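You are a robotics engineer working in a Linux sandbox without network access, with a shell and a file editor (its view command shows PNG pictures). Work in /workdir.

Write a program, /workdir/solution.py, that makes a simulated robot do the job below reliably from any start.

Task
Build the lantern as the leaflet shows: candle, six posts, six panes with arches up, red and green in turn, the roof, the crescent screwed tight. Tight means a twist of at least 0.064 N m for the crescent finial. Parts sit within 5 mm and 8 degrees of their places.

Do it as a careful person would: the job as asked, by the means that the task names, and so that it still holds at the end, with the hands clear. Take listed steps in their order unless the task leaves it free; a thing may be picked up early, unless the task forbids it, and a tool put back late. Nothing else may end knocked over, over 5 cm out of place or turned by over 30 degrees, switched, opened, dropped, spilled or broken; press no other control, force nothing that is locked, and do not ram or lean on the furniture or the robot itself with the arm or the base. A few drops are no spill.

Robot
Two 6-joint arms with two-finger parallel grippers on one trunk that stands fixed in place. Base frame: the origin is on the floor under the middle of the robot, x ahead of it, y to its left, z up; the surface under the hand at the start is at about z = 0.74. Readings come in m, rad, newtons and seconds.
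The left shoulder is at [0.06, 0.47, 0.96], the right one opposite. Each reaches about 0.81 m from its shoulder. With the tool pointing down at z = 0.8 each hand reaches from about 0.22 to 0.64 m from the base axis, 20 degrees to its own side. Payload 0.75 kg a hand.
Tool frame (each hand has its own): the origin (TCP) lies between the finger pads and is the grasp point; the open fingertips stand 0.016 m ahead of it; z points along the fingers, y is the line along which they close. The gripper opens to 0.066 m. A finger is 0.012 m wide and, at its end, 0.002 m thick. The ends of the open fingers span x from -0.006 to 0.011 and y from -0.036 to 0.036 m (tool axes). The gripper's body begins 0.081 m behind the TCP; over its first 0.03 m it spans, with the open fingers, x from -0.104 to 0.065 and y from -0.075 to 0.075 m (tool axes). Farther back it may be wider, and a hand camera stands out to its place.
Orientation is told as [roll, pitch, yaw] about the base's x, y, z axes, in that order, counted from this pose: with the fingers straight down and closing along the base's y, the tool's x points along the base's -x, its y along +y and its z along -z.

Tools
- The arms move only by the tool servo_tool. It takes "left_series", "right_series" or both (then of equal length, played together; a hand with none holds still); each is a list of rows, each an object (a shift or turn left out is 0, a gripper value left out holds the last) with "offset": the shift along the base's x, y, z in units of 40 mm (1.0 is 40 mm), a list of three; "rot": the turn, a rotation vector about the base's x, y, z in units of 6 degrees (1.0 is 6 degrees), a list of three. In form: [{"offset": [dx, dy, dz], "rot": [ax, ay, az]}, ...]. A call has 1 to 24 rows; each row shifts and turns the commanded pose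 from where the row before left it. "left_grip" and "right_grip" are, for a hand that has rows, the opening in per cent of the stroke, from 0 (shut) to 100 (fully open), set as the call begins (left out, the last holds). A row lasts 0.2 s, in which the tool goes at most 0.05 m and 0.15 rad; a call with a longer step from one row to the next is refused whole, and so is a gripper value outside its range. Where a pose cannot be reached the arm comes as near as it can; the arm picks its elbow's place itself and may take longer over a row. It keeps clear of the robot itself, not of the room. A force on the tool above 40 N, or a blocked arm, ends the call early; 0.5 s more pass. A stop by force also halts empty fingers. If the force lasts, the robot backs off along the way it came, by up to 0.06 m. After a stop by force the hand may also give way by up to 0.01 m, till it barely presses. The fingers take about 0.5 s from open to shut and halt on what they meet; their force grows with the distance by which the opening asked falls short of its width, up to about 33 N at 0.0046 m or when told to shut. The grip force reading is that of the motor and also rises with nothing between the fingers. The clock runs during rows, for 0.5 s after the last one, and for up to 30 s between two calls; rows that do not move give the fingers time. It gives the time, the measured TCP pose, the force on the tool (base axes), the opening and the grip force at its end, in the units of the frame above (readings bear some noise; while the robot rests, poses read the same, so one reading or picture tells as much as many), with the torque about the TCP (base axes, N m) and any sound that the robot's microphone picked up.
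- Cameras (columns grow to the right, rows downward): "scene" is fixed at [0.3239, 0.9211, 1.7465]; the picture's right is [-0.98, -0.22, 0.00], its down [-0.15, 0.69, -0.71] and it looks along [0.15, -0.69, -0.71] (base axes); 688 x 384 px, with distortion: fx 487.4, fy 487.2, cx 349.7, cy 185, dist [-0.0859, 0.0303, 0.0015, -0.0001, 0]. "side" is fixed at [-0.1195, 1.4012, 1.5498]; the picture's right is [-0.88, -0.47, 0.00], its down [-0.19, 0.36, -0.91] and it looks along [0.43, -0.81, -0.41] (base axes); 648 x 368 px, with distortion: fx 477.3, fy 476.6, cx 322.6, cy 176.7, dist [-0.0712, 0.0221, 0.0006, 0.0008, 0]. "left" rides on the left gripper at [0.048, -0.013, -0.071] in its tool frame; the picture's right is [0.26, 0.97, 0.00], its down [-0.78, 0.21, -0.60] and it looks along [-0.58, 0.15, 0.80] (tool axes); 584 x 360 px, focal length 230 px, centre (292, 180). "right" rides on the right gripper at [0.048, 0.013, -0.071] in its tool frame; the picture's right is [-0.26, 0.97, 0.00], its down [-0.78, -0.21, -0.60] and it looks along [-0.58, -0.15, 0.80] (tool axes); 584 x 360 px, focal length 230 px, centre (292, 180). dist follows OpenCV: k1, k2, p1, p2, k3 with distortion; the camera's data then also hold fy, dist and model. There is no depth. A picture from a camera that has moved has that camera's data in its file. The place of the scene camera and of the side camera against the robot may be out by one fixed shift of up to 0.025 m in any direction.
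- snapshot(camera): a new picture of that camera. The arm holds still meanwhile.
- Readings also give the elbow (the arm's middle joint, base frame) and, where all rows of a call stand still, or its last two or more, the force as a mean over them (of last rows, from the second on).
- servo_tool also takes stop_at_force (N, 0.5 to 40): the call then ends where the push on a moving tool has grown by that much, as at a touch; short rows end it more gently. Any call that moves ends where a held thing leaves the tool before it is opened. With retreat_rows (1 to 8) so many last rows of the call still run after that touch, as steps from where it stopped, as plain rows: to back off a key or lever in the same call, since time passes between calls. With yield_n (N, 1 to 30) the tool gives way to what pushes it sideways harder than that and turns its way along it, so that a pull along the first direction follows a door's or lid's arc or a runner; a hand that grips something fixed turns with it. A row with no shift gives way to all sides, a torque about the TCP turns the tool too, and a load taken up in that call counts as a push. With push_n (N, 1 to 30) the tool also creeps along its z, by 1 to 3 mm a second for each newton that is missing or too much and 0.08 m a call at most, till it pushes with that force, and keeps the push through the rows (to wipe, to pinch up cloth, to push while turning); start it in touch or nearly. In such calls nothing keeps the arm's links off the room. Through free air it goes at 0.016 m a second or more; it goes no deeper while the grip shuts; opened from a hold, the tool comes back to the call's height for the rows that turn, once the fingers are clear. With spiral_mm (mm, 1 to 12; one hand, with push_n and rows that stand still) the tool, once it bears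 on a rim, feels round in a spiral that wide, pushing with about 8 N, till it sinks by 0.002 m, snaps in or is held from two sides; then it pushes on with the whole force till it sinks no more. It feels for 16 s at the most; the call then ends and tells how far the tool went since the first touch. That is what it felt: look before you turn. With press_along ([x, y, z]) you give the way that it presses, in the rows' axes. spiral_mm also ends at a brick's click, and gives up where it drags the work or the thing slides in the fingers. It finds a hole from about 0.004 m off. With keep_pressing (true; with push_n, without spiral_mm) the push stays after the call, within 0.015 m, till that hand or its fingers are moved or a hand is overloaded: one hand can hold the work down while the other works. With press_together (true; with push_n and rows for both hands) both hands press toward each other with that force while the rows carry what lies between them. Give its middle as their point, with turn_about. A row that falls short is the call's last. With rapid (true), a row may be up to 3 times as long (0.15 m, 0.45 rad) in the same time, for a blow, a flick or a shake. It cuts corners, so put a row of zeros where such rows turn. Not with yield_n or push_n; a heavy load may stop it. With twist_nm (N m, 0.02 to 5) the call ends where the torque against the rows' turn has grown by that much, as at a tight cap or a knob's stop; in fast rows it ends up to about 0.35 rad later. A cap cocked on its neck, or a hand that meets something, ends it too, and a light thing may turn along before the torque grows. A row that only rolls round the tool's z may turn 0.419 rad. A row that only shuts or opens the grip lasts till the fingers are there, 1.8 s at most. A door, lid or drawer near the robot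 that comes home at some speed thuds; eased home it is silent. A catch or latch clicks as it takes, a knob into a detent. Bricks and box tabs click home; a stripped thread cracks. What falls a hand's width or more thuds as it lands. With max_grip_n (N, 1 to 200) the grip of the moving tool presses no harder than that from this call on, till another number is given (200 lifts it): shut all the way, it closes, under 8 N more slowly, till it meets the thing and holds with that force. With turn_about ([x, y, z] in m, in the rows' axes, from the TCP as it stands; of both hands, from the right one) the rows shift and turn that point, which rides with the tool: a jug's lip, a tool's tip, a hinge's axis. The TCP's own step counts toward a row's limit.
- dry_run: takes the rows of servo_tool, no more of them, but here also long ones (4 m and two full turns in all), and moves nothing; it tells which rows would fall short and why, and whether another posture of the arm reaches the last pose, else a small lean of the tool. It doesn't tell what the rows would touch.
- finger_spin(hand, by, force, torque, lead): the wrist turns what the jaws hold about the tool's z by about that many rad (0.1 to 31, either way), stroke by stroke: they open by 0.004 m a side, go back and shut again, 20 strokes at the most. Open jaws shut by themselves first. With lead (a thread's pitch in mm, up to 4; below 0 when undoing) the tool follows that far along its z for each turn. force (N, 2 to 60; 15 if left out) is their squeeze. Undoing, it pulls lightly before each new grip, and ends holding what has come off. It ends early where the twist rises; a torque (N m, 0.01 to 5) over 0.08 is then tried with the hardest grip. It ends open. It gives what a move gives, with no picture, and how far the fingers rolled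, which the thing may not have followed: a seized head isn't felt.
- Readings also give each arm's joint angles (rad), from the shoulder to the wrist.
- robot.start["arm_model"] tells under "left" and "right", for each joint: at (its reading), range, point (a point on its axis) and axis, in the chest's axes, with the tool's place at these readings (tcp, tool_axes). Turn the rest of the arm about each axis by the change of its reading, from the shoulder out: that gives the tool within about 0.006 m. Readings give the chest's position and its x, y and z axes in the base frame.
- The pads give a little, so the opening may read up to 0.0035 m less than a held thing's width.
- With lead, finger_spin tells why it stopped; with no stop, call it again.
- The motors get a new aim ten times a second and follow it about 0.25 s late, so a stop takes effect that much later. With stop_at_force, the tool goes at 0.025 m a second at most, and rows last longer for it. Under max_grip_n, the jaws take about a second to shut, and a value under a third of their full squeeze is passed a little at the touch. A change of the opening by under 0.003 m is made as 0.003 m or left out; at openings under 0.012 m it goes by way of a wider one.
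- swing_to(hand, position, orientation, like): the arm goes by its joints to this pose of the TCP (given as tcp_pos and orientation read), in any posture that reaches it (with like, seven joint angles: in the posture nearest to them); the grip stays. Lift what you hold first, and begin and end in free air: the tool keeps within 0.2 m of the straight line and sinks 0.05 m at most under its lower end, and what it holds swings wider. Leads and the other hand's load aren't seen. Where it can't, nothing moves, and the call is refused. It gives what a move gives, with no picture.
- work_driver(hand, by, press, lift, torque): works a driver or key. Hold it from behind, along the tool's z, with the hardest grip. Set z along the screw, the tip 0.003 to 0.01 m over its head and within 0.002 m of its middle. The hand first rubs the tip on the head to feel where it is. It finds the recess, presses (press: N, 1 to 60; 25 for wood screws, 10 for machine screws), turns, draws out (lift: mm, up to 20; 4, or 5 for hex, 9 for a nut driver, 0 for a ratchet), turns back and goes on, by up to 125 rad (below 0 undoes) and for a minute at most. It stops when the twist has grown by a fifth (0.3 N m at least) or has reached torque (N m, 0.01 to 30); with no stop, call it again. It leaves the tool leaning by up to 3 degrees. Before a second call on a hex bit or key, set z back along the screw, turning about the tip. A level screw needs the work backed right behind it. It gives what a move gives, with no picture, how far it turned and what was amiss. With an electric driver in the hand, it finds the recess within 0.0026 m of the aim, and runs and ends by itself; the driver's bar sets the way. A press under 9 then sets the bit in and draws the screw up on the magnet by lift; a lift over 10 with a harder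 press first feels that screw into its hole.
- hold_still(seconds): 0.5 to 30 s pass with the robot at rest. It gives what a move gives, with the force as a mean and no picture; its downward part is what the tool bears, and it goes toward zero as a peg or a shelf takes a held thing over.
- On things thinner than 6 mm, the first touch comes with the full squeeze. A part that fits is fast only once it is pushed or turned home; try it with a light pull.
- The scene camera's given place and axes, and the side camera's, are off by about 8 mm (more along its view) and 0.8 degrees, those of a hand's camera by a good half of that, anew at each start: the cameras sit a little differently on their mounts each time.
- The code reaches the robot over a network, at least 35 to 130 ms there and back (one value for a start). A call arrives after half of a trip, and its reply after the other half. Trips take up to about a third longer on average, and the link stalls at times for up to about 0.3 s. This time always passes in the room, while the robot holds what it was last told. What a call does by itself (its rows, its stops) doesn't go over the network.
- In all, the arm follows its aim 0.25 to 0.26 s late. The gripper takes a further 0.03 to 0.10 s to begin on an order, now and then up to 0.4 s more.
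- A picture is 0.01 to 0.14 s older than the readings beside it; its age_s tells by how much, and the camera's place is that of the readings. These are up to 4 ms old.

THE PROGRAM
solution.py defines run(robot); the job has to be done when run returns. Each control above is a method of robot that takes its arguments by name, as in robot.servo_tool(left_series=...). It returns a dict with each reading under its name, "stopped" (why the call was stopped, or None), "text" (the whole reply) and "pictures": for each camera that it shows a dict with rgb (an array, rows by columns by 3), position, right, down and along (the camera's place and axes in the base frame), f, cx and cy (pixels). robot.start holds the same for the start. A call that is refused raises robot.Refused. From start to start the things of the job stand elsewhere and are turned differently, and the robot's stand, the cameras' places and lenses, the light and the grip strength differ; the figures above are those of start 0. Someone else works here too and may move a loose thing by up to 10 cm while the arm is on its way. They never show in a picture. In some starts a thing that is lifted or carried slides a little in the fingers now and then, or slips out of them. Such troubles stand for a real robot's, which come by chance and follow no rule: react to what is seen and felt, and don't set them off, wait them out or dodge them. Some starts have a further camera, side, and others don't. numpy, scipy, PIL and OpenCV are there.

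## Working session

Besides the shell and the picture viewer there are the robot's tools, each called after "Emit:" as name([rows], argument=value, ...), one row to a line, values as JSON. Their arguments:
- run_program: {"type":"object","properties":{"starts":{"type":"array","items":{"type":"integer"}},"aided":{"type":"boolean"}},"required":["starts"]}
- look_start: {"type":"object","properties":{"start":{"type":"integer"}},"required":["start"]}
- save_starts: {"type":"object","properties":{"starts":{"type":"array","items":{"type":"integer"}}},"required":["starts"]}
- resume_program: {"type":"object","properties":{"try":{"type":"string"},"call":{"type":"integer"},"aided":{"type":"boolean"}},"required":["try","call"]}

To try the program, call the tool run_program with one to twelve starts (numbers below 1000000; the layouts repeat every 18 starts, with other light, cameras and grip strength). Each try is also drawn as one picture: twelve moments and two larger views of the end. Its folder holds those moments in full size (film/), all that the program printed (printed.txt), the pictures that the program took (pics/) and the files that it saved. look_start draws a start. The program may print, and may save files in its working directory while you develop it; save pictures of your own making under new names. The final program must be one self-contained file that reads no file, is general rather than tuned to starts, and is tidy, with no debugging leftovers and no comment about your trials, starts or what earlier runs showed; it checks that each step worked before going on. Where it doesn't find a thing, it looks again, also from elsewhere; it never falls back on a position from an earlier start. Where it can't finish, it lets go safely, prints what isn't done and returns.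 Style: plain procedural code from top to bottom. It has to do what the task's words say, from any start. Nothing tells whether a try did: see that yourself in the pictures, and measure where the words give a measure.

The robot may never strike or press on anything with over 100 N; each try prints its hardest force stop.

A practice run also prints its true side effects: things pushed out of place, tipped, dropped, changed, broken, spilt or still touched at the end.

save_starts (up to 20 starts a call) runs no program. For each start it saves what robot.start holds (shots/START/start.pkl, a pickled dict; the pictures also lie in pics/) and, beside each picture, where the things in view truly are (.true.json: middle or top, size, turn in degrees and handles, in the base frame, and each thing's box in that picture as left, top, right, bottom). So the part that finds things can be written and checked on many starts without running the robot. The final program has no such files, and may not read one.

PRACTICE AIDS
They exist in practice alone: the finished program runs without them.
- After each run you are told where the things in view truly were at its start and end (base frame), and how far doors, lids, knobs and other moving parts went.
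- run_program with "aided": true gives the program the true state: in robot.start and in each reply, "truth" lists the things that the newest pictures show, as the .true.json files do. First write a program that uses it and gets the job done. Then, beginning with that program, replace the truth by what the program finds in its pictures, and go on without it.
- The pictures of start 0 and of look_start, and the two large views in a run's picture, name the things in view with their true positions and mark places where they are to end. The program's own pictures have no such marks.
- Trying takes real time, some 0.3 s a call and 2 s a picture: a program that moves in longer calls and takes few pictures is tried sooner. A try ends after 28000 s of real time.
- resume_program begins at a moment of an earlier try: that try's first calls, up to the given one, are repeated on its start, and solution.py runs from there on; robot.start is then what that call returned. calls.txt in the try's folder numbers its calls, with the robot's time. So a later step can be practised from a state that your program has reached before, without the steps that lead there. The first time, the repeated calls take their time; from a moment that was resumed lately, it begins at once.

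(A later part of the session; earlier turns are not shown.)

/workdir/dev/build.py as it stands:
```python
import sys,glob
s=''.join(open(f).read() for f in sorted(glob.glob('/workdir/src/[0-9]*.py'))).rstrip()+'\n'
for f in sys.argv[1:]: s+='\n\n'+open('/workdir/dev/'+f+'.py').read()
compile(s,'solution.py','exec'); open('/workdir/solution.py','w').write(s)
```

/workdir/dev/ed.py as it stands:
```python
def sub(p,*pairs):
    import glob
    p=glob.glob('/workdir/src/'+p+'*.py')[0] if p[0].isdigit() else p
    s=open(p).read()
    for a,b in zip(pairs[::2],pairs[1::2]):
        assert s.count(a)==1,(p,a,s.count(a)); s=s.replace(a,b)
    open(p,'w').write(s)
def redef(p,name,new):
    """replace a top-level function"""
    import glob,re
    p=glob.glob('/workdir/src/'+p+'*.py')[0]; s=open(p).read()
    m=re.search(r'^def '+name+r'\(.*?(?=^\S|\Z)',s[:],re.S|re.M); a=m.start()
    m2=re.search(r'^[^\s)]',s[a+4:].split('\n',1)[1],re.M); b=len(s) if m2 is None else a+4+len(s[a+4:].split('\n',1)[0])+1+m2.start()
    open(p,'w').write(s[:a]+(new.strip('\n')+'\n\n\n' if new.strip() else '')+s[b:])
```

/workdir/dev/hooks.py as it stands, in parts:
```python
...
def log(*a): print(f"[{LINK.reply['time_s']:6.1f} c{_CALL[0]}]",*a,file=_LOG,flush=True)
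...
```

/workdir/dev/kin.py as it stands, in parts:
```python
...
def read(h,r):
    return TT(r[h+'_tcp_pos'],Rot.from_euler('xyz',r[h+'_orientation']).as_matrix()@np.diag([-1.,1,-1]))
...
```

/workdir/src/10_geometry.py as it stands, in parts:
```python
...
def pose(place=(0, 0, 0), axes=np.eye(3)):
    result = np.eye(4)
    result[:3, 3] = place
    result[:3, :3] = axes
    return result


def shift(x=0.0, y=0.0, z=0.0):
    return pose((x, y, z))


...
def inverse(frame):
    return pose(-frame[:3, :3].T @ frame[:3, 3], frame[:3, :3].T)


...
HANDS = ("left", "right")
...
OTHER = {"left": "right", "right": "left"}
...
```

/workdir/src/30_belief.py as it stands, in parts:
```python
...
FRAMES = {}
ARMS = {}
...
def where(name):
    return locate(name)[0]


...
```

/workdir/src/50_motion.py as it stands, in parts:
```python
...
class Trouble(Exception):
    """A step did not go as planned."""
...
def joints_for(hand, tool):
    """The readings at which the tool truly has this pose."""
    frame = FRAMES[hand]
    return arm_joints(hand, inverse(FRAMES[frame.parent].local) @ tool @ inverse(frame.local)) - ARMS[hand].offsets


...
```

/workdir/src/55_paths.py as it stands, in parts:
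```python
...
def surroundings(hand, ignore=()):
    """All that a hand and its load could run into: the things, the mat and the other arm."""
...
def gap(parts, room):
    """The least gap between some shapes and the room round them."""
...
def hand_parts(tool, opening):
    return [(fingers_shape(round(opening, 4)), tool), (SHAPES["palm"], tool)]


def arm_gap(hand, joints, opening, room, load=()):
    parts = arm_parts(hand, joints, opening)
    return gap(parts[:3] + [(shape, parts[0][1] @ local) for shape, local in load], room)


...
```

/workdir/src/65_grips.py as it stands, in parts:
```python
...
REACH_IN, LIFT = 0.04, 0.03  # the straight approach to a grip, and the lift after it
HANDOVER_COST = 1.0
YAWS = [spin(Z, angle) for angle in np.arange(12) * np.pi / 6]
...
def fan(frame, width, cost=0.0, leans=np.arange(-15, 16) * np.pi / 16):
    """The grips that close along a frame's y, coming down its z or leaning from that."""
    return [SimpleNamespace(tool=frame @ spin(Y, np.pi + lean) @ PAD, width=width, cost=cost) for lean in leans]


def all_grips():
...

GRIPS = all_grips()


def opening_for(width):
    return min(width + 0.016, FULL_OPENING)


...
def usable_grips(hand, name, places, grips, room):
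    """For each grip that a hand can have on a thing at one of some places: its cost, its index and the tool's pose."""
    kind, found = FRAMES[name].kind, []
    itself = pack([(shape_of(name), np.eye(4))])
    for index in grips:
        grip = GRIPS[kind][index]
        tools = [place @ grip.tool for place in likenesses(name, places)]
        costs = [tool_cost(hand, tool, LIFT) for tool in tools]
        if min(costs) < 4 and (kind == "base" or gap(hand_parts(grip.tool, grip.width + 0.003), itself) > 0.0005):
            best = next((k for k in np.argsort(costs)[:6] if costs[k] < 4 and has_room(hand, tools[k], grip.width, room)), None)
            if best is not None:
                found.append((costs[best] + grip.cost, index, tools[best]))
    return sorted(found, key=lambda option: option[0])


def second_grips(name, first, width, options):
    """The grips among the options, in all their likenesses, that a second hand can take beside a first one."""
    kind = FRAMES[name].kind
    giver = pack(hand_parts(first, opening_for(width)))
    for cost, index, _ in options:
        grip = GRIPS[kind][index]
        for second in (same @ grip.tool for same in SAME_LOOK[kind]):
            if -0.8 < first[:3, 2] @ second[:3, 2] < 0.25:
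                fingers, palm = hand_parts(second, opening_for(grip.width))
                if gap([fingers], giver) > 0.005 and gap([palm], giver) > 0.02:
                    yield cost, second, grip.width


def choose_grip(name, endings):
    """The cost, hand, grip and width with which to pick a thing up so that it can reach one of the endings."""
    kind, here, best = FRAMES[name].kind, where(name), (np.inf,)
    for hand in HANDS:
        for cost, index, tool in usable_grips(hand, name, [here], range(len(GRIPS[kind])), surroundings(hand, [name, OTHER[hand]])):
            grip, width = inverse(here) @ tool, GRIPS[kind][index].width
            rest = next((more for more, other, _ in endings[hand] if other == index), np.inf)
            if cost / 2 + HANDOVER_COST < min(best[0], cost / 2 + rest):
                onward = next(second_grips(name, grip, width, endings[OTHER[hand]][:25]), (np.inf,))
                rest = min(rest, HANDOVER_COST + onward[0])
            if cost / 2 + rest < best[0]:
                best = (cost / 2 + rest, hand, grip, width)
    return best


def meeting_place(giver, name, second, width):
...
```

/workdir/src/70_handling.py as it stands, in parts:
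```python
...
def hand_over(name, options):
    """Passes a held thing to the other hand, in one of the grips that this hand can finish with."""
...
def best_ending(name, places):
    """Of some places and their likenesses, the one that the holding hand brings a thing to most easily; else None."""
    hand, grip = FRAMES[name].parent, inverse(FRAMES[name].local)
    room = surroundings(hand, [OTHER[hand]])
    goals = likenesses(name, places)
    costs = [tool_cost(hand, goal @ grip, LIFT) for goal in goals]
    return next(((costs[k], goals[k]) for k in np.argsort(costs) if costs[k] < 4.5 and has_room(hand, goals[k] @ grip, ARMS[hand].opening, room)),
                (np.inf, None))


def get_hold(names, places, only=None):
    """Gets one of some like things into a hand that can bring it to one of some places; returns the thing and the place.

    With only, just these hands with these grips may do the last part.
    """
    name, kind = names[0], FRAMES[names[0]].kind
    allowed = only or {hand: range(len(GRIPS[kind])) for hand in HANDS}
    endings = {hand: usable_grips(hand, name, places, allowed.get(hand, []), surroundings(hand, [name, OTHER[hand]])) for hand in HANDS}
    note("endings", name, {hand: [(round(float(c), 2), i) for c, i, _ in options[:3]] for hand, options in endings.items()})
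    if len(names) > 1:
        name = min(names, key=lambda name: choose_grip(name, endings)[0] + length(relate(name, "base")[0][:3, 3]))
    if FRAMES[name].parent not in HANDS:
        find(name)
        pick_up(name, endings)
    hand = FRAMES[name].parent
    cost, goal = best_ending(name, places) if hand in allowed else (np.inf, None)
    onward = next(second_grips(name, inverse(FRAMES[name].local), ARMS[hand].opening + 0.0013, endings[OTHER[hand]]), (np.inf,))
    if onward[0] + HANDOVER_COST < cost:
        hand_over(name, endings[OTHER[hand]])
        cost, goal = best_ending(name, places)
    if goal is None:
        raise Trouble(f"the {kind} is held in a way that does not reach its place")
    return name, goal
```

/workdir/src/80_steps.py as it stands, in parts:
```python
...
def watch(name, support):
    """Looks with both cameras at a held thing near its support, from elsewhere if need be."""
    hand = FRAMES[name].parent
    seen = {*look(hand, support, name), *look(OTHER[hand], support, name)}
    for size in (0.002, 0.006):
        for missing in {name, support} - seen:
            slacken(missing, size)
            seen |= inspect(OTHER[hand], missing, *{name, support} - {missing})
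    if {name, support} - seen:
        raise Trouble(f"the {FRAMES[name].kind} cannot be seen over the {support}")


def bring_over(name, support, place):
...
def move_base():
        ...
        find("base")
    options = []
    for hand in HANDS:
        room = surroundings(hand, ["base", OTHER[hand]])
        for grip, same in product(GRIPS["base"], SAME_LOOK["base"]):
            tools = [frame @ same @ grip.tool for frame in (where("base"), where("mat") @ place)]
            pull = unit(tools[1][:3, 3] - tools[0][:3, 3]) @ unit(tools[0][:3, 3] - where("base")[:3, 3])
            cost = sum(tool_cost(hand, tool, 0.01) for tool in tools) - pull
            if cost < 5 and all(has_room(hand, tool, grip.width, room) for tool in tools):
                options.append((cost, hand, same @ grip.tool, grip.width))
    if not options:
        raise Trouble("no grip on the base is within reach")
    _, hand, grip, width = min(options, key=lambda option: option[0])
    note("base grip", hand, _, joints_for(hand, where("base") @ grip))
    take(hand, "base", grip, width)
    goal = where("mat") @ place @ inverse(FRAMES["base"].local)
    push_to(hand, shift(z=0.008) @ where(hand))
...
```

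```bash
cd /workdir; python3 - <<'E'
exec(open('/workdir/dev/ed.py').read())
redef('65','has_room','''
def has_room(hand, tool, width, room, margin=0.0015):
    """Whether a hand can come straight to a pose and close there."""
    opening = opening_for(width)
    fingers, palm = hand_parts(tool, opening)
    return (gap([fingers, hand_parts(tool, width)[0]], room) > margin and gap([palm], room) > margin + 0.006
            and arm_gap(hand, joints_for(hand, tool @ shift(z=-REACH_IN / 2)), opening, room) > margin + 0.002
            and arm_gap(hand, joints_for(hand, tool @ shift(z=-REACH_IN)), opening, room) > margin + 0.004)
''')
sub('65','''GRIPS = all_grips()
''','''GRIPS = all_grips()
# Grips low down on a long part, by which it can be passed on when no single hand-over will do.
RELAYS = {kind: [(0.0, grip) for height in (0.02, 0.055) for grip in fan(shift(z=height), GRIPS[kind][0].width, leans=(1.2, -1.2, 1.9, -1.9))]
          for kind in ("post", "red pane", "green pane")}
''','''    """For each grip that a hand can have on a thing at one of some places: its cost, its index and the tool's pose."""''',
'''    """Of some grips, those that a hand can have on a thing at one of some places: cost, grip and the tool's pose."""''',
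'''    for index in grips:
        grip = GRIPS[kind][index]
''','''    for grip in grips:
''',"grip.cost, index, tools[best]","grip.cost, grip, tools[best]",'''    for cost, index, _ in options:
        grip = GRIPS[kind][index]
''','''    for cost, grip, *_ in options:
''')
redef('65','choose_grip','''
def choose_grip(name, endings):
    """The cost, hand, grip and width with which to pick a thing up so that it can reach one of the endings."""
    kind, here, best = FRAMES[name].kind, where(name), (np.inf,)
    for hand in HANDS:
        for cost, grip, tool in usable_grips(hand, name, [here], GRIPS[kind], surroundings(hand, [name, OTHER[hand]])):
            first, relayed = inverse(here) @ tool, RELAY_COST if kind in RELAYS else np.inf
            rest = min(relayed, next((more for more, other, _ in endings[hand] if other is grip), np.inf))
            if cost / 2 + HANDOVER_COST < min(best[0], cost / 2 + rest):
                onward = next(second_grips(name, first, grip.width, endings[OTHER[hand]][:25]), (np.inf,))
                rest = min(rest, HANDOVER_COST + onward[0])
            if cost / 2 + rest < best[0]:
                best = (cost / 2 + rest, hand, first, grip.width)
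    return best
''')
sub('65',"HANDOVER_COST = 1.0","HANDOVER_COST, RELAY_COST = 1.0, 3.5")
sub('70',"ARMS[hand].opening, room)),","ARMS[hand].opening, room, -0.0005)),",
"{hand: range(len(GRIPS[kind])) for hand in HANDS}","{hand: GRIPS[kind] for hand in HANDS}","[(round(float(c), 2), i) for c, i, _ in options[:3]]","[round(float(c), 2) for c, i, _ in options[:3]]",
'''    hand = FRAMES[name].parent
    cost, goal = best_ending(name, places) if hand in allowed else (np.inf, None)
    onward = next(second_grips(name, inverse(FRAMES[name].local), ARMS[hand].opening + 0.0013, endings[OTHER[hand]]), (np.inf,))
    if onward[0] + HANDOVER_COST < cost:
        hand_over(name, endings[OTHER[hand]])
        cost, goal = best_ending(name, places)
    if goal is None:
        raise Trouble(f"the {kind} is held in a way that does not reach its place")
    return name, goal
''','''    for passes in range(4):
        hand = FRAMES[name].parent
        cost, goal = best_ending(name, places) if hand in allowed else (np.inf, None)
        onward = next(second_grips(name, inverse(FRAMES[name].local), ARMS[hand].opening + 0.0013, endings[OTHER[hand]]), (np.inf,))
        if cost < min(onward[0] + HANDOVER_COST + passes, RELAY_COST + 1):
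            return name, goal
        hand_over(name, endings[OTHER[hand]] if onward[0] < np.inf else RELAYS.get(kind, []))
    raise Trouble(f"the {kind} is held in a way that does not reach its place")
''')
E
(timeout 570 python3 dev/dry.py 0 1 2 3 4 8 9 10 12 > /tmp/d1.txt 2>&1 &  timeout 570 python3 dev/dry.py 17 11 5 6 7 13 14 15 16 > /tmp/d2.txt 2>&1; wait); cat /tmp/d1.txt /tmp/d2.txt | uniq -f2 | sed 's/poL[^|]*|/../; s/ shots [0-9]* | ca[^|]*|//' | cut -c1-400
```

```text
  [595] TROUBLE install no free path for the left arm
0 cpu 56 sim 733 [0.545, 0.66] crR0.1 | .. paR1.0 > e1.1 paR1.0 > e1.6 paR1.0 > e1.3 paR0.6 e1.1 paR0.0 > > > e1.4 paR0.6 e1.1 | roL0.4 e1.4 |
1 cpu 43 sim 599 [0.504, 0.645] | .. paL0.4 e1.8 paR1.0 > e1.5 paR0.6 e1.2 paR1.0 > e1.4 paR0.6 e1.2 paR1.0 > e1.6 | roL0.2 e1.4 |
2 cpu 41 sim 544 [0.502, 0.598] | .. paL0.4 e1.6 paR1.0 > e1.8 paR0.4 e1.1 paR0.4 e1.3 paR0.2 e1.1 paR0.2 e1.1 | roL0.2 e1.4 |
  [284] TROUBLE install no free path for the left arm
3 cpu 30 sim 286 [0.524, 0.569] | .. paR1.0 > > > > FAILED no free path for the left arm
  [446] TROUBLE install no free path for the right arm
4 cpu 66 sim 449 [0.506, 0.62] crR0.5 | .. paR1.0 > e1.4 paR1.0 > e1.8 paR0.6 e0.9 e0.9 e0.9 e0.9 FAILED no free path for the right arm
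8 cpu 44 sim 584 [0.534, 0.597] | .. paR1.0 > e1.3 paR1.0 > e1.7 paR0.6 e1.2 paR0.4 e1.3 paR0.2 e1.1 paR0.2 e1.1 | roL0.2 e1.2 |
9 cpu 47 sim 581 [0.505, 0.582] crR0.5 | .. paR1.0 > e1.8 paR0.6 e1.1 paR0.2 e1.2 paR0.4 e1.1 paR0.2 e1.2 paR0.0 e1.2 | roL0.2 e1.4 |
  [71] TROUBLE move_base no grip on the crescent is within reach
10 cpu 16 sim 74 [0.5, 0.587] [0.5, 0.587] [0.5, 0.587] [0.5, 0.587] FAILED no grip on the crescent is within reach
12 cpu 48 sim 599 [0.52, 0.613] | .. paR1.0 > e1.4 paR1.0 > e1.7 paR0.6 e1.0 paR0.4 e1.2 paR0.4 e1.0 paR0.4 e1.2 | roL0.2 e1.3 |
17 cpu 46 sim 619 [0.554, 0.642] | .. paR1.0 > e1.0 paR1.0 > e1.5 paR1.0 > e1.2 paR0.4 e1.0 paR0.2 e0.7 paR0.4 e1.1 | roL0.4 e1.3 |
11 cpu 47 sim 703 [0.502, 0.702] crR0.3 | .. paR1.0 > e1.4 paR1.0 > e1.8 paR1.0 > e1.5 paR1.0 > e1.0 paR1.0 > e1.6 paR1.0 > e1.8 | roL0.2 e1.4 |
5 cpu 45 sim 676 [0.504, 0.636] crR0.1 | .. paR1.0 > e1.5 paR1.0 > e1.8 paR1.0 > e1.6 paR0.4 e1.1 paR0.4 e0.8 paR0.4 e1.1 | roL0.2 e1.4 |
6 cpu 37 sim 590 [0.513, 0.634] | .. paR1.0 > e1.6 paR1.0 > e1.8 paR0.6 e1.1 paR0.6 e1.1 paR0.4 e1.1 paR0.4 e1.1 | roL0.2 e1.3 |
7 cpu 48 sim 567 [0.523, 0.558] crR0.1 | .. paR1.0 > e1.7 paR0.4 e1.1 paR0.2 e1.3 paR0.4 e1.2 paR0.2 e1.4 paR0.0 e1.3 | roL0.2 e1.3 |
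13 cpu 42 sim 608 [0.522, 0.624] | .. paR1.0 > e1.3 paR1.0 > e1.7 paR1.0 > e1.4 paR0.4 e1.2 paR0.0 e0.9 paR0.4 e1.2 | roL0.2 e1.3 |
  [73] TROUBLE move_base no grip on the crescent is within reach
14 cpu 15 sim 74 [0.508, 0.639] [0.508, 0.639] [0.508, 0.639] [0.508, 0.639] FAILED no grip on the crescent is within reach
  [68] TROUBLE move_base no grip on the crescent is within reach
15 cpu 17 sim 71 [0.529, 0.602] [0.529, 0.602] [0.529, 0.602] [0.529, 0.602] FAILED no grip on the crescent is within reach
16 cpu 51 sim 556 [0.518, 0.563] | .. paR0.4 e1.1 paR1.0 > e1.8 paR0.4 e1.2 paR0.2 e1.3 paR0.0 e1.3 paR0.2 e1.3 | roL0.2 e1.3 |
```

```bash
cd /workdir; python3 dev/build.py hooks full; cat > dev/ls.sh <<'E'
#!/bin/bash
# ls.sh run [pattern-to-drop]
grep -v "^\[.*\]   shot" /workdir/runs/$1/log.txt | sed 's/np.float64//g; s/  */ /g' | grep -v "${2:-zzzz}" | cut -c1-${W:-170}
E
chmod +x dev/ls.sh
```

```text
(no output)
```

Emit:
run_program(starts=[2,7,5])

```text
start 2: the program ran to its end; ended at 1105 s after 835 calls; force stops 0; side effects: none; picture: runs/025_start2/film.png
truly, at the start (base frame, m): lantern base middle [0.546, 0.086, 0.768], turned -87.0 degrees; battery candle middle [0.328, 0.202, 0.785], turned 64.0 degrees; brass post middle [0.311, 0.401, 0.817], turned -92.0 degrees; red pane middle [0.326, -0.087, 0.816], turned -92.0 degrees; brass post middle [0.309, 0.341, 0.817], turned -92.0 degrees; green pane middle [0.401, -0.09, 0.816], turned -92.0 degrees; brass post middle [0.306, 0.281, 0.817], turned -92.0 degrees; red pane middle [0.476, -0.093, 0.816], turned -92.0 degrees; brass post middle [0.371, 0.399, 0.817], turned -92.0 degrees; green pane middle [0.323, -0.172, 0.816], turned -92.0 degrees; brass post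 middle [0.369, 0.339, 0.817], turned -92.0 degrees; red pane middle [0.397, -0.175, 0.816], turned -92.0 degrees; brass post middle [0.366, 0.279, 0.817], turned -92.0 degrees; green pane middle [0.472, -0.178, 0.816], turned -92.0 degrees; lantern roof middle [0.505, 0.394, 0.796], turned 70.0 degrees; crescent finial middle [0.577, -0.133, 0.761], turned -154.0 degrees
truly, at the end (base frame, m): lantern base middle [0.353, 0.061, 0.768], turned -69.0 degrees; battery candle middle [0.351, 0.064, 0.8], turned 10.0 degrees; brass post middle [0.328, 0.125, 0.821], turned -129.0 degrees; red pane middle [0.408, 0.083, 0.82], turned -69.0 degrees; brass post middle [0.395, 0.115, 0.821], turned -97.0 degrees; green pane middle [0.399, 0.024, 0.82], turned -128.0 degrees; brass post middle [0.42, 0.051, 0.821], turned -94.0 degrees; red pane middle [0.307, 0.098, 0.82], turned -129.0 degrees; brass post middle [0.286, 0.071, 0.821], turned -159.0 degrees; green pane middle [0.298, 0.04, 0.82], turned -69.0 degrees; brass post middle [0.311, 0.008, 0.821], turned -169.0 degrees; red pane middle [0.344, 0.003, 0.82], turned 171.0 degrees; brass post middle [0.378, -0.002, 0.821], turned -127.0 degrees; green pane middle [0.362, 0.119, 0.82], turned -9.0 degrees; lantern roof middle [0.354, 0.063, 0.911], turned 52.0 degrees; crescent finial middle [0.574, -0.134, 0.761], turned -154.0 degrees

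start 7: the program ran to its end; ended at 810 s after 530 calls; force stops 0; side effects: none; picture: runs/025_start7/film.png
truly, at the start (base frame, m): lantern base middle [0.472, -0.009, 0.768], turned -90.0 degrees; battery candle middle [0.278, 0.038, 0.785], turned -101.0 degrees; brass post middle [0.297, 0.28, 0.817], turned -90.0 degrees; red pane middle [0.33, -0.207, 0.816], turned -90.0 degrees; brass post middle [0.297, 0.22, 0.817], turned -90.0 degrees; green pane middle [0.405, -0.207, 0.816], turned -90.0 degrees; brass post middle [0.297, 0.16, 0.817], turned -90.0 degrees; red pane middle [0.48, -0.207, 0.816], turned -90.0 degrees; brass post middle [0.357, 0.28, 0.817], turned -90.0 degrees; green pane middle [0.33, -0.292, 0.816], turned -90.0 degrees; brass post middle [0.357, 0.22, 0.817], turned -90.0 degrees; red pane middle [0.405, -0.292, 0.816], turned -90.0 degrees; brass post middle [0.357, 0.16, 0.817], turned -90.0 degrees; green pane middle [0.48, -0.292, 0.816], turned -90.0 degrees; lantern roof middle [0.533, 0.205, 0.796], turned 100.0 degrees; crescent finial middle [0.339, -0.109, 0.761], turned -47.0 degrees
truly, at the end (base frame, m): lantern base middle [0.337, 0.02, 0.768], turned -97.0 degrees; battery candle middle [0.335, 0.019, 0.8], turned -154.0 degrees; brass post middle [0.283, 0.061, 0.821], turned -125.0 degrees; red pane middle [0.314, 0.023, 0.812], turned -97.0 degrees; brass post middle [0.274, -0.007, 0.821], turned -158.0 degrees; green pane middle [0.314, 0.077, 0.82], turned -157.0 degrees; brass post middle [0.329, -0.047, 0.821], turned -66.0 degrees; red pane middle [0.48, -0.207, 0.816], turned -90.0 degrees; brass post middle [0.345, 0.087, 0.821], turned -126.0 degrees; green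 pane middle [0.33, -0.292, 0.816], turned -90.0 degrees; brass post middle [0.4, 0.047, 0.821], turned -127.0 degrees; red pane middle [0.372, 0.067, 0.82], turned -37.0 degrees; brass post middle [0.391, -0.021, 0.821], turned -66.0 degrees; green pane middle [0.48, -0.292, 0.816], turned -90.0 degrees; lantern roof middle [0.531, 0.205, 0.796], turned 100.0 degrees; crescent finial middle [0.53, -0.39, 0.761], turned -167.0 degrees
FAILED <run_path>.Trouble: the left hand missed the red pane

start 5: the program ran to its end; ended at 174 s after 96 calls; force stops 0; side effects: lantern base is still touched; picture: runs/025_start5/film.png
truly, at the start (base frame, m): lantern base middle [0.528, 0.005, 0.768], turned -177.0 degrees; battery candle middle [0.381, 0.125, 0.785], turned 152.0 degrees; brass post middle [0.345, 0.34, 0.817], turned -90.0 degrees; red pane middle [0.378, -0.148, 0.816], turned -90.0 degrees; brass post middle [0.345, 0.28, 0.817], turned -90.0 degrees; green pane middle [0.453, -0.148, 0.816], turned -90.0 degrees; brass post middle [0.345, 0.22, 0.817], turned -90.0 degrees; red pane middle [0.528, -0.147, 0.816], turned -90.0 degrees; brass post middle [0.405, 0.34, 0.817], turned -90.0 degrees; green pane middle [0.378, -0.233, 0.816], turned -90.0 degrees; brass post middle [0.405, 0.28, 0.817], turned -90.0 degrees; red pane middle [0.453, -0.233, 0.816], turned -90.0 degrees; brass post middle [0.405, 0.22, 0.817], turned -90.0 degrees; green pane middle [0.528, -0.232, 0.816], turned -90.0 degrees; lantern roof middle [0.547, 0.25, 0.796], turned 97.0 degrees; crescent finial middle [0.351, -0.035, 0.761], turned 48.0 degrees
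truly, at the end (base frame, m): lantern base middle [0.467, 0.015, 0.768], turned -164.0 degrees; battery candle middle [0.466, 0.015, 0.801], turned 63.0 degrees; brass post middle [0.345, 0.34, 0.817], turned -90.0 degrees; red pane middle [0.378, -0.147, 0.816], turned -90.0 degrees; brass post middle [0.345, 0.28, 0.817], turned -90.0 degrees; green pane middle [0.453, -0.147, 0.816], turned -90.0 degrees; brass post middle [0.345, 0.22, 0.817], turned -90.0 degrees; red pane middle [0.528, -0.147, 0.816], turned -90.0 degrees; brass post middle [0.405, 0.34, 0.817], turned -90.0 degrees; green pane middle [0.378, -0.232, 0.816], turned -90.0 degrees; brass post middle [0.405, 0.28, 0.817], turned -90.0 degrees; red pane middle [0.453, -0.232, 0.816], turned -90.0 degrees; brass post middle [0.405, 0.22, 0.817], turned -90.0 degrees; green pane middle [0.528, -0.232, 0.816], turned -90.0 degrees; lantern roof middle [0.547, 0.25, 0.796], turned 97.0 degrees; crescent finial middle [0.459, -0.325, 0.761], turned 49.0 degrees
FAILED KeyError: None
```

```bash
cd /workdir; dev/ls.sh 025_start2 "endings\|detect\|gripped\|  *down\|sweep" | awk 'NR<=200' | cut -c1-130 | head -130
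```

```text
[ 50.0 c28] CHECKPOINT survey call 28
[ 61.8 c30] pick candle left lean 0.39 [-0.25 -0.14 44.54] [-0.94 0.45 1.96 0.44 0.89 -2.09]
[ 72.9 c37] at grip candle [ 0.43 0.25 1.16 -5.88 -2.57 1.04]
[ 75.2 c40] install candle left [-0.67 0.87 1.1 0.06 0.8 -0.27]
[ 87.3 c48] hover candle [0.05 0.18 7. ]
[ 92.9 c55] seat candle [ 0.23 -3.38 5.11 -93.85 -117.84 0.59]
[ 92.9 c55] TROUBLE install the candle does not sit right
[ 97.5 c57] pick candle left lean 0.48 [-0.29 -0. 44.54] [-0.61 0.81 1.23 -0.22 0.65 0.49]
[ 106.3 c62] at grip candle [ 0.46 -0.16 -0.38 -2.82 6.09 1.35]
[ 109.3 c65] install candle left [-0.61 1. 0.81 -0.16 1.13 0.41]
[ 123.0 c75] hover candle [ 0.55 -0.05 11.21]
[ 128.6 c82] seat candle [ -0.27 -0.6 1.84 -47.7 0.89 -0.42]
[ 128.6 c82] CHECKPOINT candle call 82
[ 132.2 c84] building place [344. 56. 753.22] [(0.502), (0.598)]
[ 132.2 c84] base grip left -0.56 [-0.65 0.92 1.05 -0.24 1.06 0.93]
[ 145.6 c91] at grip base [ 0.16 0.74 -0.38 -3.98 2.99 -0.45]
[ 147.7 c93] lifted [548.97 85.74 754.96] [5.4, -4.0, -12.9]
[ 152.6 c94] drawn [ 1.44 22.02 -3.46 -21.66 14.27 -17.9 ] [18.0, -7.1, -9.4]
[ 160.4 c101] base at [13.96 -7.88 0.09 -0.46 -1.77 25.49]
[ 160.4 c101] TROUBLE move_base the base did not come along
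[ 160.4 c102] building place [344. 56. 753.49] [(0.502), (0.598)]
[ 160.4 c102] base grip left -0.83 [-1.01 0.62 1.64 -0.11 0.7 0.2 ]
[ 168.2 c107] at grip base [-0.31 0.39 0.25 1.7 -3.1 5.78]
[ 170.3 c109] lifted [358.15 64.04 754.2 ] [-0.8, 1.8, -15.1]
[ 171.4 c110] drawn [ 3.37 13. -1.25 -10.03 14.94 7.65] [14.1, -8.6, -11.2]
[ 180.2 c117] base at [ 12.19 -4.26 0.06 -0.03 0.23 -10.71]
[ 180.2 c117] CHECKPOINT base call 117
[ 188.6 c119] pick post 2 left lean 0.2 [ -1.2 0.69 107.43] [-0.52 0.1 2.16 -0.08 0.7 0.05]
[ 196.7 c125] at grip post 2 [ 1.57 -0.69 1.66 -0.27 12.12 1.96]
[ 199.0 c128] install post 2 left [-0.93 0.72 1.13 -0.12 1.13 0.28]
[ 212.0 c138] hover post 2 [ 0.19 -0.92 20.45]
[ 218.0 c145] seat post 2 [-0.85 0.38 -0.52 4.33 3.21 0.51]
[ 226.2 c147] pick post 5 left lean 0.21 [ -1.2 0.69 107.43] [-0.63 -0.05 2.36 -0.04 0.64 -0.09]
[ 232.8 c151] at grip post 5 [ 0.61 -0.35 1.27 -3.78 -0.03 0.86]
[ 235.3 c154] install post 5 left [-0.84 0.65 1.25 -0.02 1.07 -0.19]
[ 246.0 c164] hover post 5 [ 0.43 -0.31 19.78]
[ 252.0 c171] seat post 5 [-0.21 -0.26 -0.09 -2.8 1.07 0.12]
[ 259.1 c173] pick post 1 left lean 0.2 [ -1.38 0. 107.43] [-0.41 0.03 2.25 0.04 0.68 -0.45]
[ 265.8 c178] at grip post 1 [ 0.12 0.38 0.59 -3.01 2.89 3.81]
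[ 268.3 c181] install post 1 left [-1.04 0.56 1.4 -0.09 1.01 0.17]
[ 285.4 c191] hover post 1 [-0.07 0.33 19.83]
[ 291.4 c198] seat post 1 [ 1.21 0.63 -3.22 -20.38 -7.37 -0.08]
[ 297.6 c200] pick post 4 left lean 0.0 [ -2.6 1.5 107. ] [-0.45 -0.02 2.3 -0.07 0.88 0.11]
[ 303.0 c204] at grip post 4 [ 0.58 0.02 -0.68 4.25 -0.34 3.34]
[ 305.5 c207] install post 4 left [-0.78 0.57 1.38 -0.06 1.21 -0.11]
[ 315.2 c217] hover post 4 [ 0.83 -0.35 25.06]
[ 321.2 c224] seat post 4 [ 0.31 0.03 -0.22 0.79 0.77 -0.16]
[ 326.9 c226] pick post 0 left lean 0.0 [ -3. 0. 107.] [-0.2 0.09 2.16 -0.06 0.91 -0.17]
[ 336.2 c232] at grip post 0 [ 0.41 0.51 0.17 1.9 -0.03 4.57]
[ 338.5 c235] install post 0 left [-1.03 0.47 1.55 -0.06 1.14 0.17]
[ 357.6 c247] hover post 0 [-1.17 -0.39 23.11]
[ 363.5 c254] hover post 0 [-0.15 0.24 23.85]
[ 369.3 c261] hover post 0 [ 0.46 -0.29 23.67]
[ 375.5 c268] seat post 0 [ 0.65 0.05 0.27 -1.28 -5.6 0.5 ]
[ 380.7 c270] pick post 3 left lean 0.0 [ -3. 0. 107.] [-0.23 -0.07 2.37 -0.07 0.86 -0.19]
[ 387.0 c275] at grip post 3 [ 0.68 -0.4 0.9 1.34 3.03 1.83]
[ 389.5 c278] install post 3 left [-0.88 0.41 1.66 -0.07 1.1 -0.2 ]
[ 400.8 c288] hover post 3 [ 1.05 -0.51 21.28]
[ 406.8 c295] seat post 3 [-0.06 0.45 -0.32 7.03 -0.46 0.49]
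[ 406.8 c295] CHECKPOINT posts call 295
[ 414.8 c298] pick pane 3 left lean 0.39 [ 0.29 0. 102.54] [-1.04 0.8 1.05 -0.28 0.97 0.66]
[ 425.5 c304] at grip pane 3 [ 1.64 -0.38 2.15 -0.1 0.1 0.67]
[ 427.8 c307] install pane 3 left [-0.75 0.46 1.65 -0.31 0.68 0.6 ]
[ 439.9 c315] hover pane 3 -1.0 [ 0.1 -11.99 25.42]
[ 456.3 c330] hover pane 3 1.0 [ 0.39 12.54 21.89]
[ 470.9 c344] hover pane 3 -1.0 [ -0.29 -12.09 24.6 ]
[ 481.0 c354] seat pane 3 [ 0.71 -0.68 -0.41 -8.05 -0.84 -0.83]
[ 487.0 c356] pick pane 2 right lean 0.98 [-20.32 0. 68.95] [0.26 0.62 1.82 1.33 0.94 0.83]
[ 497.3 c361] at grip pane 2 [-0.14 -0.5 0.31 -1.12 -7.31 -3.01]
[ 499.6 c364] handover pane 2 [ 0.29 -0. 102.54] [0.72 0.29 1.68 0.86 1.05 1.45] [-1.06 0.36 1.39 -0.12 0.82 0.13]
[ 527.3 c374] at grip pane 2 [ 0.23 0.26 -0.02 -2.01 -5.94 -0.2 ]
[ 535.0 c380] install pane 2 left [-0.95 0.35 1.84 0.38 0.74 -1.09]
[ 547.1 c389] hover pane 2 -1.0 [ 0.58 -11.78 23.01]
[ 557.3 c399] seat pane 2 [-0.11 0.09 -0.23 4.7 -0.69 9.68]
[ 562.1 c401] pick pane 5 right lean 0.39 [ -0.29 0. 102.54] [ 0.64 0.66 1.3 0.35 0.95 -1.11]
[ 572.4 c407] at grip pane 5 [-0.64 -0.39 0.59 -3.74 4.08 5.96]
[ 574.9 c410] install pane 5 right [ 1.21 0.79 1.06 -0.18 0.9 0.34]
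[ 591.8 c420] hover pane 5 1.0 [-0.32 11.65 19.86]
[ 600.9 c429] seat pane 5 [ 0.16 -6.65 0.02 -27.19 -5.95 21.82]
[ 600.9 c429] TROUBLE install the red pane does not sit right
[ 604.3 c431] pick pane 5 left lean 0.03 [ -3. -0. 102.] [-0.95 0.44 1.62 -0.08 1.12 1.28]
[ 617.5 c437] at grip pane 5 [ 0.36 -0.44 0.7 3.74 3.02 1.49]
[ 619.9 c440] install pane 5 left [-0.95 0.44 1.63 -0.07 1.1 1.31]
[ 628.8 c449] hover pane 5 1.0 [ 0.1 11.83 21.86]
[ 638.9 c459] seat pane 5 [ -1.55 0.52 3.05 -12.87 -9.73 22.55]
[ 647.3 c462] pick pane 4 right lean 0.39 [ -0.29 0. 102.54] [ 0.74 0.49 1.61 0.37 0.8 -1.07]
[ 655.5 c467] at grip pane 4 [-0.4 0.6 0.16 -8.17 -1.08 -1.43]
[ 657.8 c470] install pane 4 right [ 0.99 0.69 1.24 -0.07 0.79 0.07]
[ 669.7 c479] hover pane 4 -1.0 [ 0.48 -12.55 23.75]
[ 687.0 c495] hover pane 4 1.0 [-0.34 11.81 22.91]
[ 704.3 c511] hover pane 4 -1.0 [ -1.1 -12.27 27.49]
[ 721.8 c527] hover pane 4 1.0 [ 2.23 11.97 27.32]
[ 730.9 c536] seat pane 4 [ -0.27 1.82 -1.57 -32.97 -23.97 -46.94]
[ 740.7 c539] pick pane 1 right lean 0.39 [ -0.29 0. 102.54] [ 0.59 0.33 1.87 0.45 0.74 -1.29]
[ 747.8 c543] at grip pane 1 [ 0.41 0.03 -0.29 2.43 -2.13 2.48]
[ 750.6 c546] install pane 1 right [ 1.18 0.72 1.18 -0.46 1.17 1.45]
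[ 769.6 c559] hover pane 1 -1.0 [ 0.03 -11.94 23.06]
[ 778.1 c568] hover pane 1 1.0 [-0.83 11.56 21.48]
[ 792.5 c581] seat pane 1 [-0.65 -1.42 -0.36 17.68 -1.77 -3.34]
[ 797.0 c583] pick pane 0 right lean 0.39 [ -0.29 0. 102.54] [ 0.71 0.19 2.1 0.47 0.63 -1.2 ]
[ 803.6 c587] at grip pane 0 [-0.02 -0.04 -1.88 -0.19 0.71 0.32]
[ 806.2 c590] install pane 0 right [ 1.03 0.66 1.29 0.39 0.96 -1.16]
[ 824.7 c599] hover pane 0 1.0 [-0.45 11.98 24.43]
[ 835.3 c609] seat pane 0 [ 0.17 -4.12 -1.64 9.33 13.58 7.97]
[ 835.3 c609] TROUBLE install the green pane does not sit right
[ 839.1 c611] pick pane 0 left lean 0.02 [ -3. -0. 102.] [-1.04 0.59 1.36 -0.06 1.22 0.14]
[ 850.6 c616] at grip pane 0 [ 0.28 -0.22 0.82 -1.7 3.63 2.77]
[ 853.1 c619] install pane 0 left [-1.03 0.57 1.39 -0.06 1.19 0.17]
[ 868.9 c628] hover pane 0 1.0 [ 0.64 12.31 23.48]
[ 882.3 c641] hover pane 0 -1.0 [ 0.86 -11.97 24.03]
[ 897.2 c655] hover pane 0 1.0 [ 0.67 12.05 25.97]
[ 914.6 c671] hover pane 0 -1.0 [ 1.88 -11.63 22.86]
[ 926.2 c680] TROUBLE install the green pane does not go into its seat
[ 927.0 c681] install pane 0 left [-1.03 0.54 1.46 -0.08 1.1 0.18]
[ 936.1 c689] hover pane 0 1.0 [ 0.37 12.18 23.71]
[ 951.3 c703] hover pane 0 -1.0 [ -0.51 -12.28 21.33]
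[ 965.0 c716] hover pane 0 1.0 [ 0.39 12.36 25.63]
[ 982.5 c732] hover pane 0 -1.0 [ 0.57 -11.94 25.82]
[ 994.4 c741] TROUBLE install the green pane does not go into its seat
[ 995.2 c742] install pane 0 left [-1.01 0.42 1.7 -0.13 0.76 0.23]
[1006.4 c753] hover pane 0 1.0 [-0.09 11.57 22.03]
[1022.4 c768] hover pane 0 -1.0 [ 0.17 -12.3 26.2 ]
[1038.8 c783] hover pane 0 1.0 [ 0.21 12.27 22.75]
[1054.7 c798] hover pane 0 -1.0 [ -0.26 -12.78 26.48]
[1065.0 c808] seat pane 0 [ 0.05 0.12 0.36 43. 16.75 -18.89]
[1065.0 c808] CHECKPOINT panes call 808
[1071.0 c810] pick roof left lean 0.2 [ 1.17 -0.68 79.94] [-0.12 0.41 1.81 -0.13 0.73 0.27]
[1078.6 c816] at grip roof [-0.23 -0.04 0.65 2.38 0.76 -2.4 ]
[1080.9 c819] install roof left [-0.94 0.41 1.4 -0.01 1.17 -0.28]
[1091.8 c826] hover roof [-0.41 0.21 15.41]
```

View /workdir/runs/025_start2/film.png

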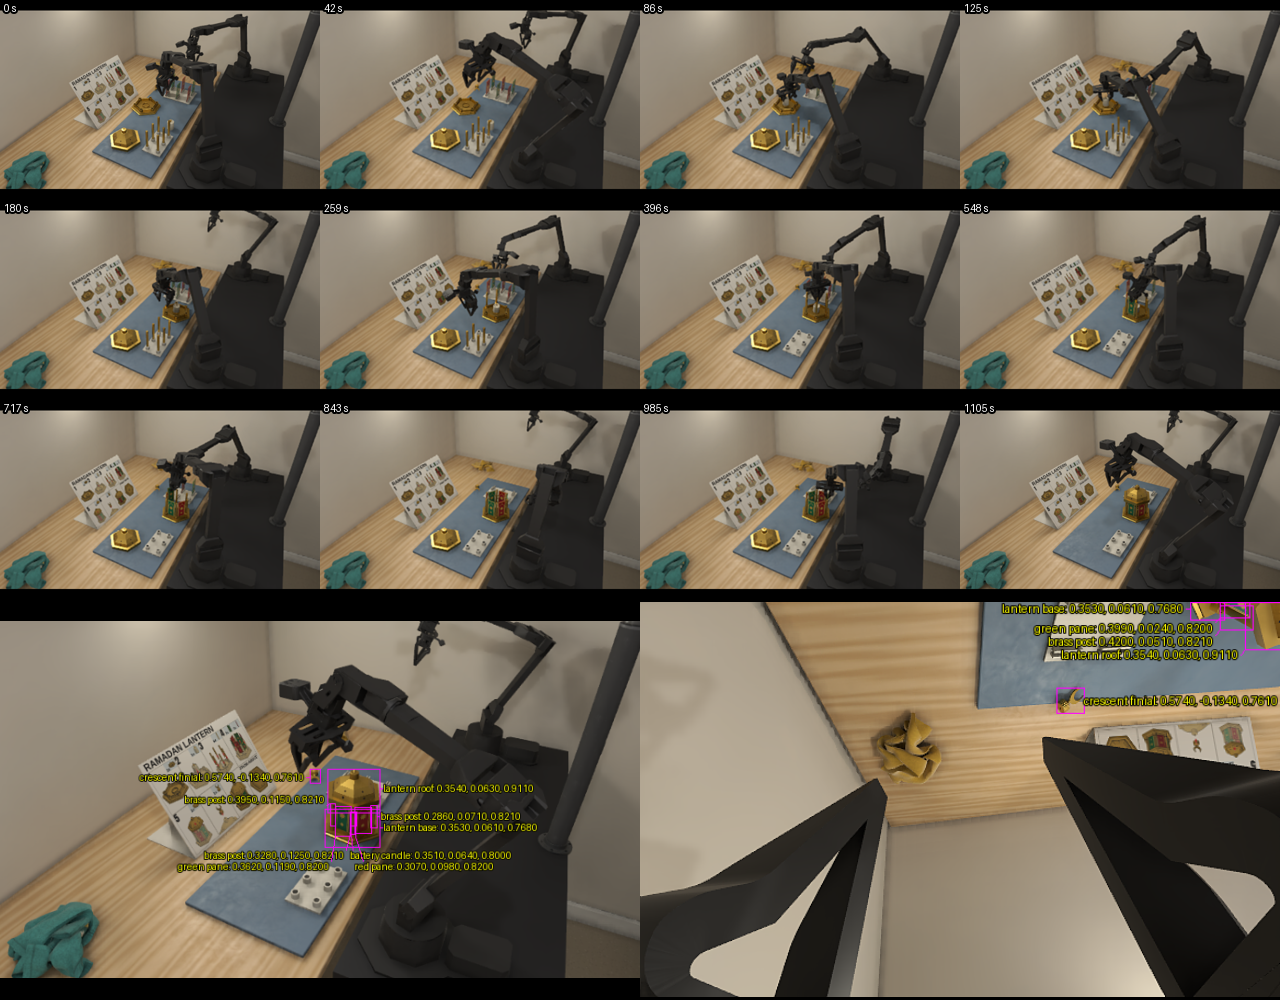

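```bash
cd /workdir; cat > dev/sw.py <<'E'
import sys,re
for run in sys.argv[1:]:
    cur=None
    for l in open(f'/workdir/runs/{run}/log.txt'):
        v=[float(x) for x in re.findall(r'-?\d+\.\d*',l.split(']',1)[1])] if ']' in l else []
        if 'install pane' in l: print('\n'+' '.join(l.split(']')[1].split()[1:4]),'e',v[2],end='')
        elif 'hover pane' in l: s=v[0]; print('\n ',l.split(']')[0].split()[-1],f'{s:+.0f} x{v[1]:.1f}',end=' '); cur=1
        elif cur and 'sweep' in l: print(f'({s*v[1]:.1f},{v[2]:.1f})',end='')
        elif cur and '  down' in l: print(f' v({s*v[1]:.1f},{v[2]:.1f})',end='')
        elif 'seat pane' in l: print('  SEAT',v[:4],end=''); cur=None
        elif 'TROUBLE' in l: print('\n  ',l.split('TROUBLE')[1].strip(),end='')
    print()
E
python3 dev/sw.py 025_start2 025_start7
```

```text
   install the candle does not sit right
   move_base the base did not come along
pane 3 left e 1.65
  c315 -1 x0.1 (4.4,15.1)(4.4,15.1)(3.2,15.2)(2.5,15.1)(1.0,14.8)(-0.0,14.8) v(2.4,15.2) v(4.2,15.2)
  c330 +1 x0.4 (3.6,15.2)(2.4,15.0)(0.5,14.8)(-1.3,14.6)(-2.4,14.8) v(-0.5,15.1) v(-2.7,14.9)
  c344 -1 x-0.3 (4.5,15.4)(1.2,12.8)(0.1,10.7) v(-0.1,8.7) v(-0.1,3.0)  SEAT [0.71, -0.68, -0.41, -8.05]
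pane 2 left e 1.84
  c389 -1 x0.6 (2.2,14.9)(0.2,12.6)(-0.4,11.7) v(-1.8,9.9) v(-0.6,3.3)  SEAT [-0.11, 0.09, -0.23, 4.7]
pane 5 right e 1.06
  c420 +1 x-0.3 (5.7,12.1)(4.9,11.1) v(4.8,11.6) v(4.9,6.8)  SEAT [0.16, -6.65, 0.02, -27.19]
   install the red pane does not sit right
pane 5 left e 1.63
  c449 +1 x0.1 (2.8,15.5)(-0.8,14.9)(-2.6,14.7) v(-3.0,14.8) v(-1.1,2.8)  SEAT [-1.55, 0.52, 3.05, -12.87]
pane 4 right e 1.24
  c479 -1 x0.5 (4.5,14.9)(3.2,14.7)(2.1,14.8)(0.7,14.4)(-0.1,14.3)(-1.0,14.4) v(0.9,14.6) v(0.9,14.5)
  c495 +1 x-0.3 (3.6,19.2)(2.5,19.3)(1.7,19.0)(0.8,19.0)(-0.3,18.9)(-1.0,19.0) v(1.3,19.3) v(1.9,19.2)
  c511 -1 x-1.1 (5.4,14.3)(4.7,14.3)(3.6,14.2)(2.0,14.3)(1.4,14.2)(0.1,13.9) v(2.8,14.5) v(3.0,14.4)
  c527 +1 x2.2 (3.3,14.5)(-2.0,13.9) v(-0.9,11.0) v(-1.2,5.7)  SEAT [-0.27, 1.82, -1.57, -32.97]
pane 1 right e 1.18
  c559 -1 x0.0 (0.6,15.0)(-2.9,14.6) v(-4.0,14.5) v(-7.2,14.3)
  c568 +1 x-0.8 (3.8,15.2)(3.0,15.0)(2.4,15.0)(0.8,14.7)(-1.3,14.5)(-3.9,9.8) v(-0.7,9.9) v(-2.0,3.9)  SEAT [-0.65, -1.42, -0.36, 17.68]
pane 0 right e 1.29
  c599 +1 x-0.5 (3.5,14.1)(0.6,14.0)(-2.2,9.6) v(0.7,3.0) v(0.0,-0.1)  SEAT [0.17, -4.12, -1.64, 9.33]
   install the green pane does not sit right
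pane 0 left e 1.39
  c628 +1 x0.6 (3.4,16.0)(1.6,15.4)(0.6,15.3)(-2.2,14.9) v(-0.3,15.2) v(-1.6,15.2)
  c641 -1 x0.9 (2.2,14.9)(1.6,14.9)(0.9,15.0)(-0.1,14.7)(-1.5,14.6)(-3.5,14.2) v(-0.3,14.8) v(0.1,15.0)
  c655 +1 x0.7 (4.3,15.4)(2.4,15.2)(1.2,14.9)(0.9,15.1)(-1.3,14.6)(-4.0,15.0) v(0.8,15.1) v(-0.4,15.0)
  c671 -1 x1.9 (4.0,14.9)(3.6,15.0)(2.1,14.8)(0.3,14.6)(-0.6,14.5)(-1.9,14.5) v(1.9,14.8) v(1.9,14.7)
   install the green pane does not go into its seat
pane 0 left e 1.46
  c689 +1 x0.4 (4.0,15.0)(2.8,14.8)(1.2,14.9)(-0.9,14.4)(-2.6,14.2) v(0.4,14.9) v(-0.7,15.0)
  c703 -1 x-0.5 (2.8,15.0)(2.2,14.5)(1.1,14.3)(-0.1,14.4)(-1.1,14.4)(-2.2,14.2) v(1.5,14.7) v(2.5,14.6)
  c716 +1 x0.4 (5.2,17.8)(3.9,17.3)(3.2,17.2)(1.9,17.0)(-0.5,16.9)(-2.4,16.7) v(1.4,17.1) v(0.7,16.7)
  c732 -1 x0.6 (2.9,15.4)(1.2,14.6)(0.7,14.7)(-0.5,14.7)(-1.3,14.7)(-3.6,14.5) v(-0.2,14.8) v(0.5,15.0)
   install the green pane does not go into its seat
pane 0 left e 1.7
  c753 +1 x-0.1 (4.5,18.2)(3.0,17.9)(1.8,17.8)(0.3,17.4)(-1.6,16.9)(-3.0,15.9) v(0.1,17.0) v(-0.2,16.5)
  c768 -1 x0.2 (4.7,17.1)(3.3,14.9)(2.3,14.6)(1.5,14.3)(-0.2,14.2)(-1.7,13.9) v(1.6,14.3) v(1.7,14.6)
  c783 +1 x0.2 (6.0,18.2)(4.6,17.6)(3.9,17.5)(2.1,17.2)(0.5,17.0)(-1.1,16.7) v(2.8,17.0) v(1.5,16.1)
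  c798 -1 x-0.3 (2.6,15.8)(1.2,12.1)(0.3,10.2) v(0.4,9.4) v(-0.1,4.5)  SEAT [0.05, 0.12, 0.36, 43.0]

   move_base the base did not come along
   move_base the base did not come along
pane 4 left e 1.71
  c348 +1 x-0.2 (5.4,14.7)(1.8,14.5)(0.6,14.4)(-1.4,14.3)(-3.0,14.0) v(-0.5,14.4) v(-1.9,14.4)
  c363 -1 x0.2 (3.2,15.1)(2.4,13.9)(2.1,13.8)(1.4,13.8)(0.6,14.0)(-0.6,14.1) v(1.1,14.2) v(2.4,14.4)
  c378 +1 x0.9 (5.8,14.8)(2.2,13.9)(1.9,13.9)(0.8,13.8)(-0.9,8.9) v(0.2,7.8) v(0.6,2.6)  SEAT [0.33, 0.35, 0.31, -35.51]
pane 1 right e 1.08
  c412 -1 x0.2 (5.4,14.2)(5.5,11.7) v(5.0,10.7) v(5.8,5.9)  SEAT [1.23, -6.41, 0.08, 52.55]
   install the green pane does not sit right
pane 1 left e 1.5
  c444 -1 x0.0 (2.4,14.6)(-0.5,14.7)(-1.0,9.0) v(-0.3,4.8) v(-0.7,0.3)  SEAT [-0.14, -1.12, -0.2, 28.56]
pane 2 right e 1.32
  c476 -1 x0.2 (3.3,14.8)(2.1,14.9)(1.7,15.0)(-1.1,14.5)(-3.0,14.4) v(-0.5,15.0) v(-0.9,14.9)
  c491 +1 x1.3 (5.7,13.3)(5.2,10.5) v(5.0,9.7) v(5.4,5.6)  SEAT [-1.81, 10.24, 4.88, 32.74]
   install the red pane does not sit right
   install the left hand missed the red pane
   install the left hand missed the red pane
   install the left hand missed the red pane
```

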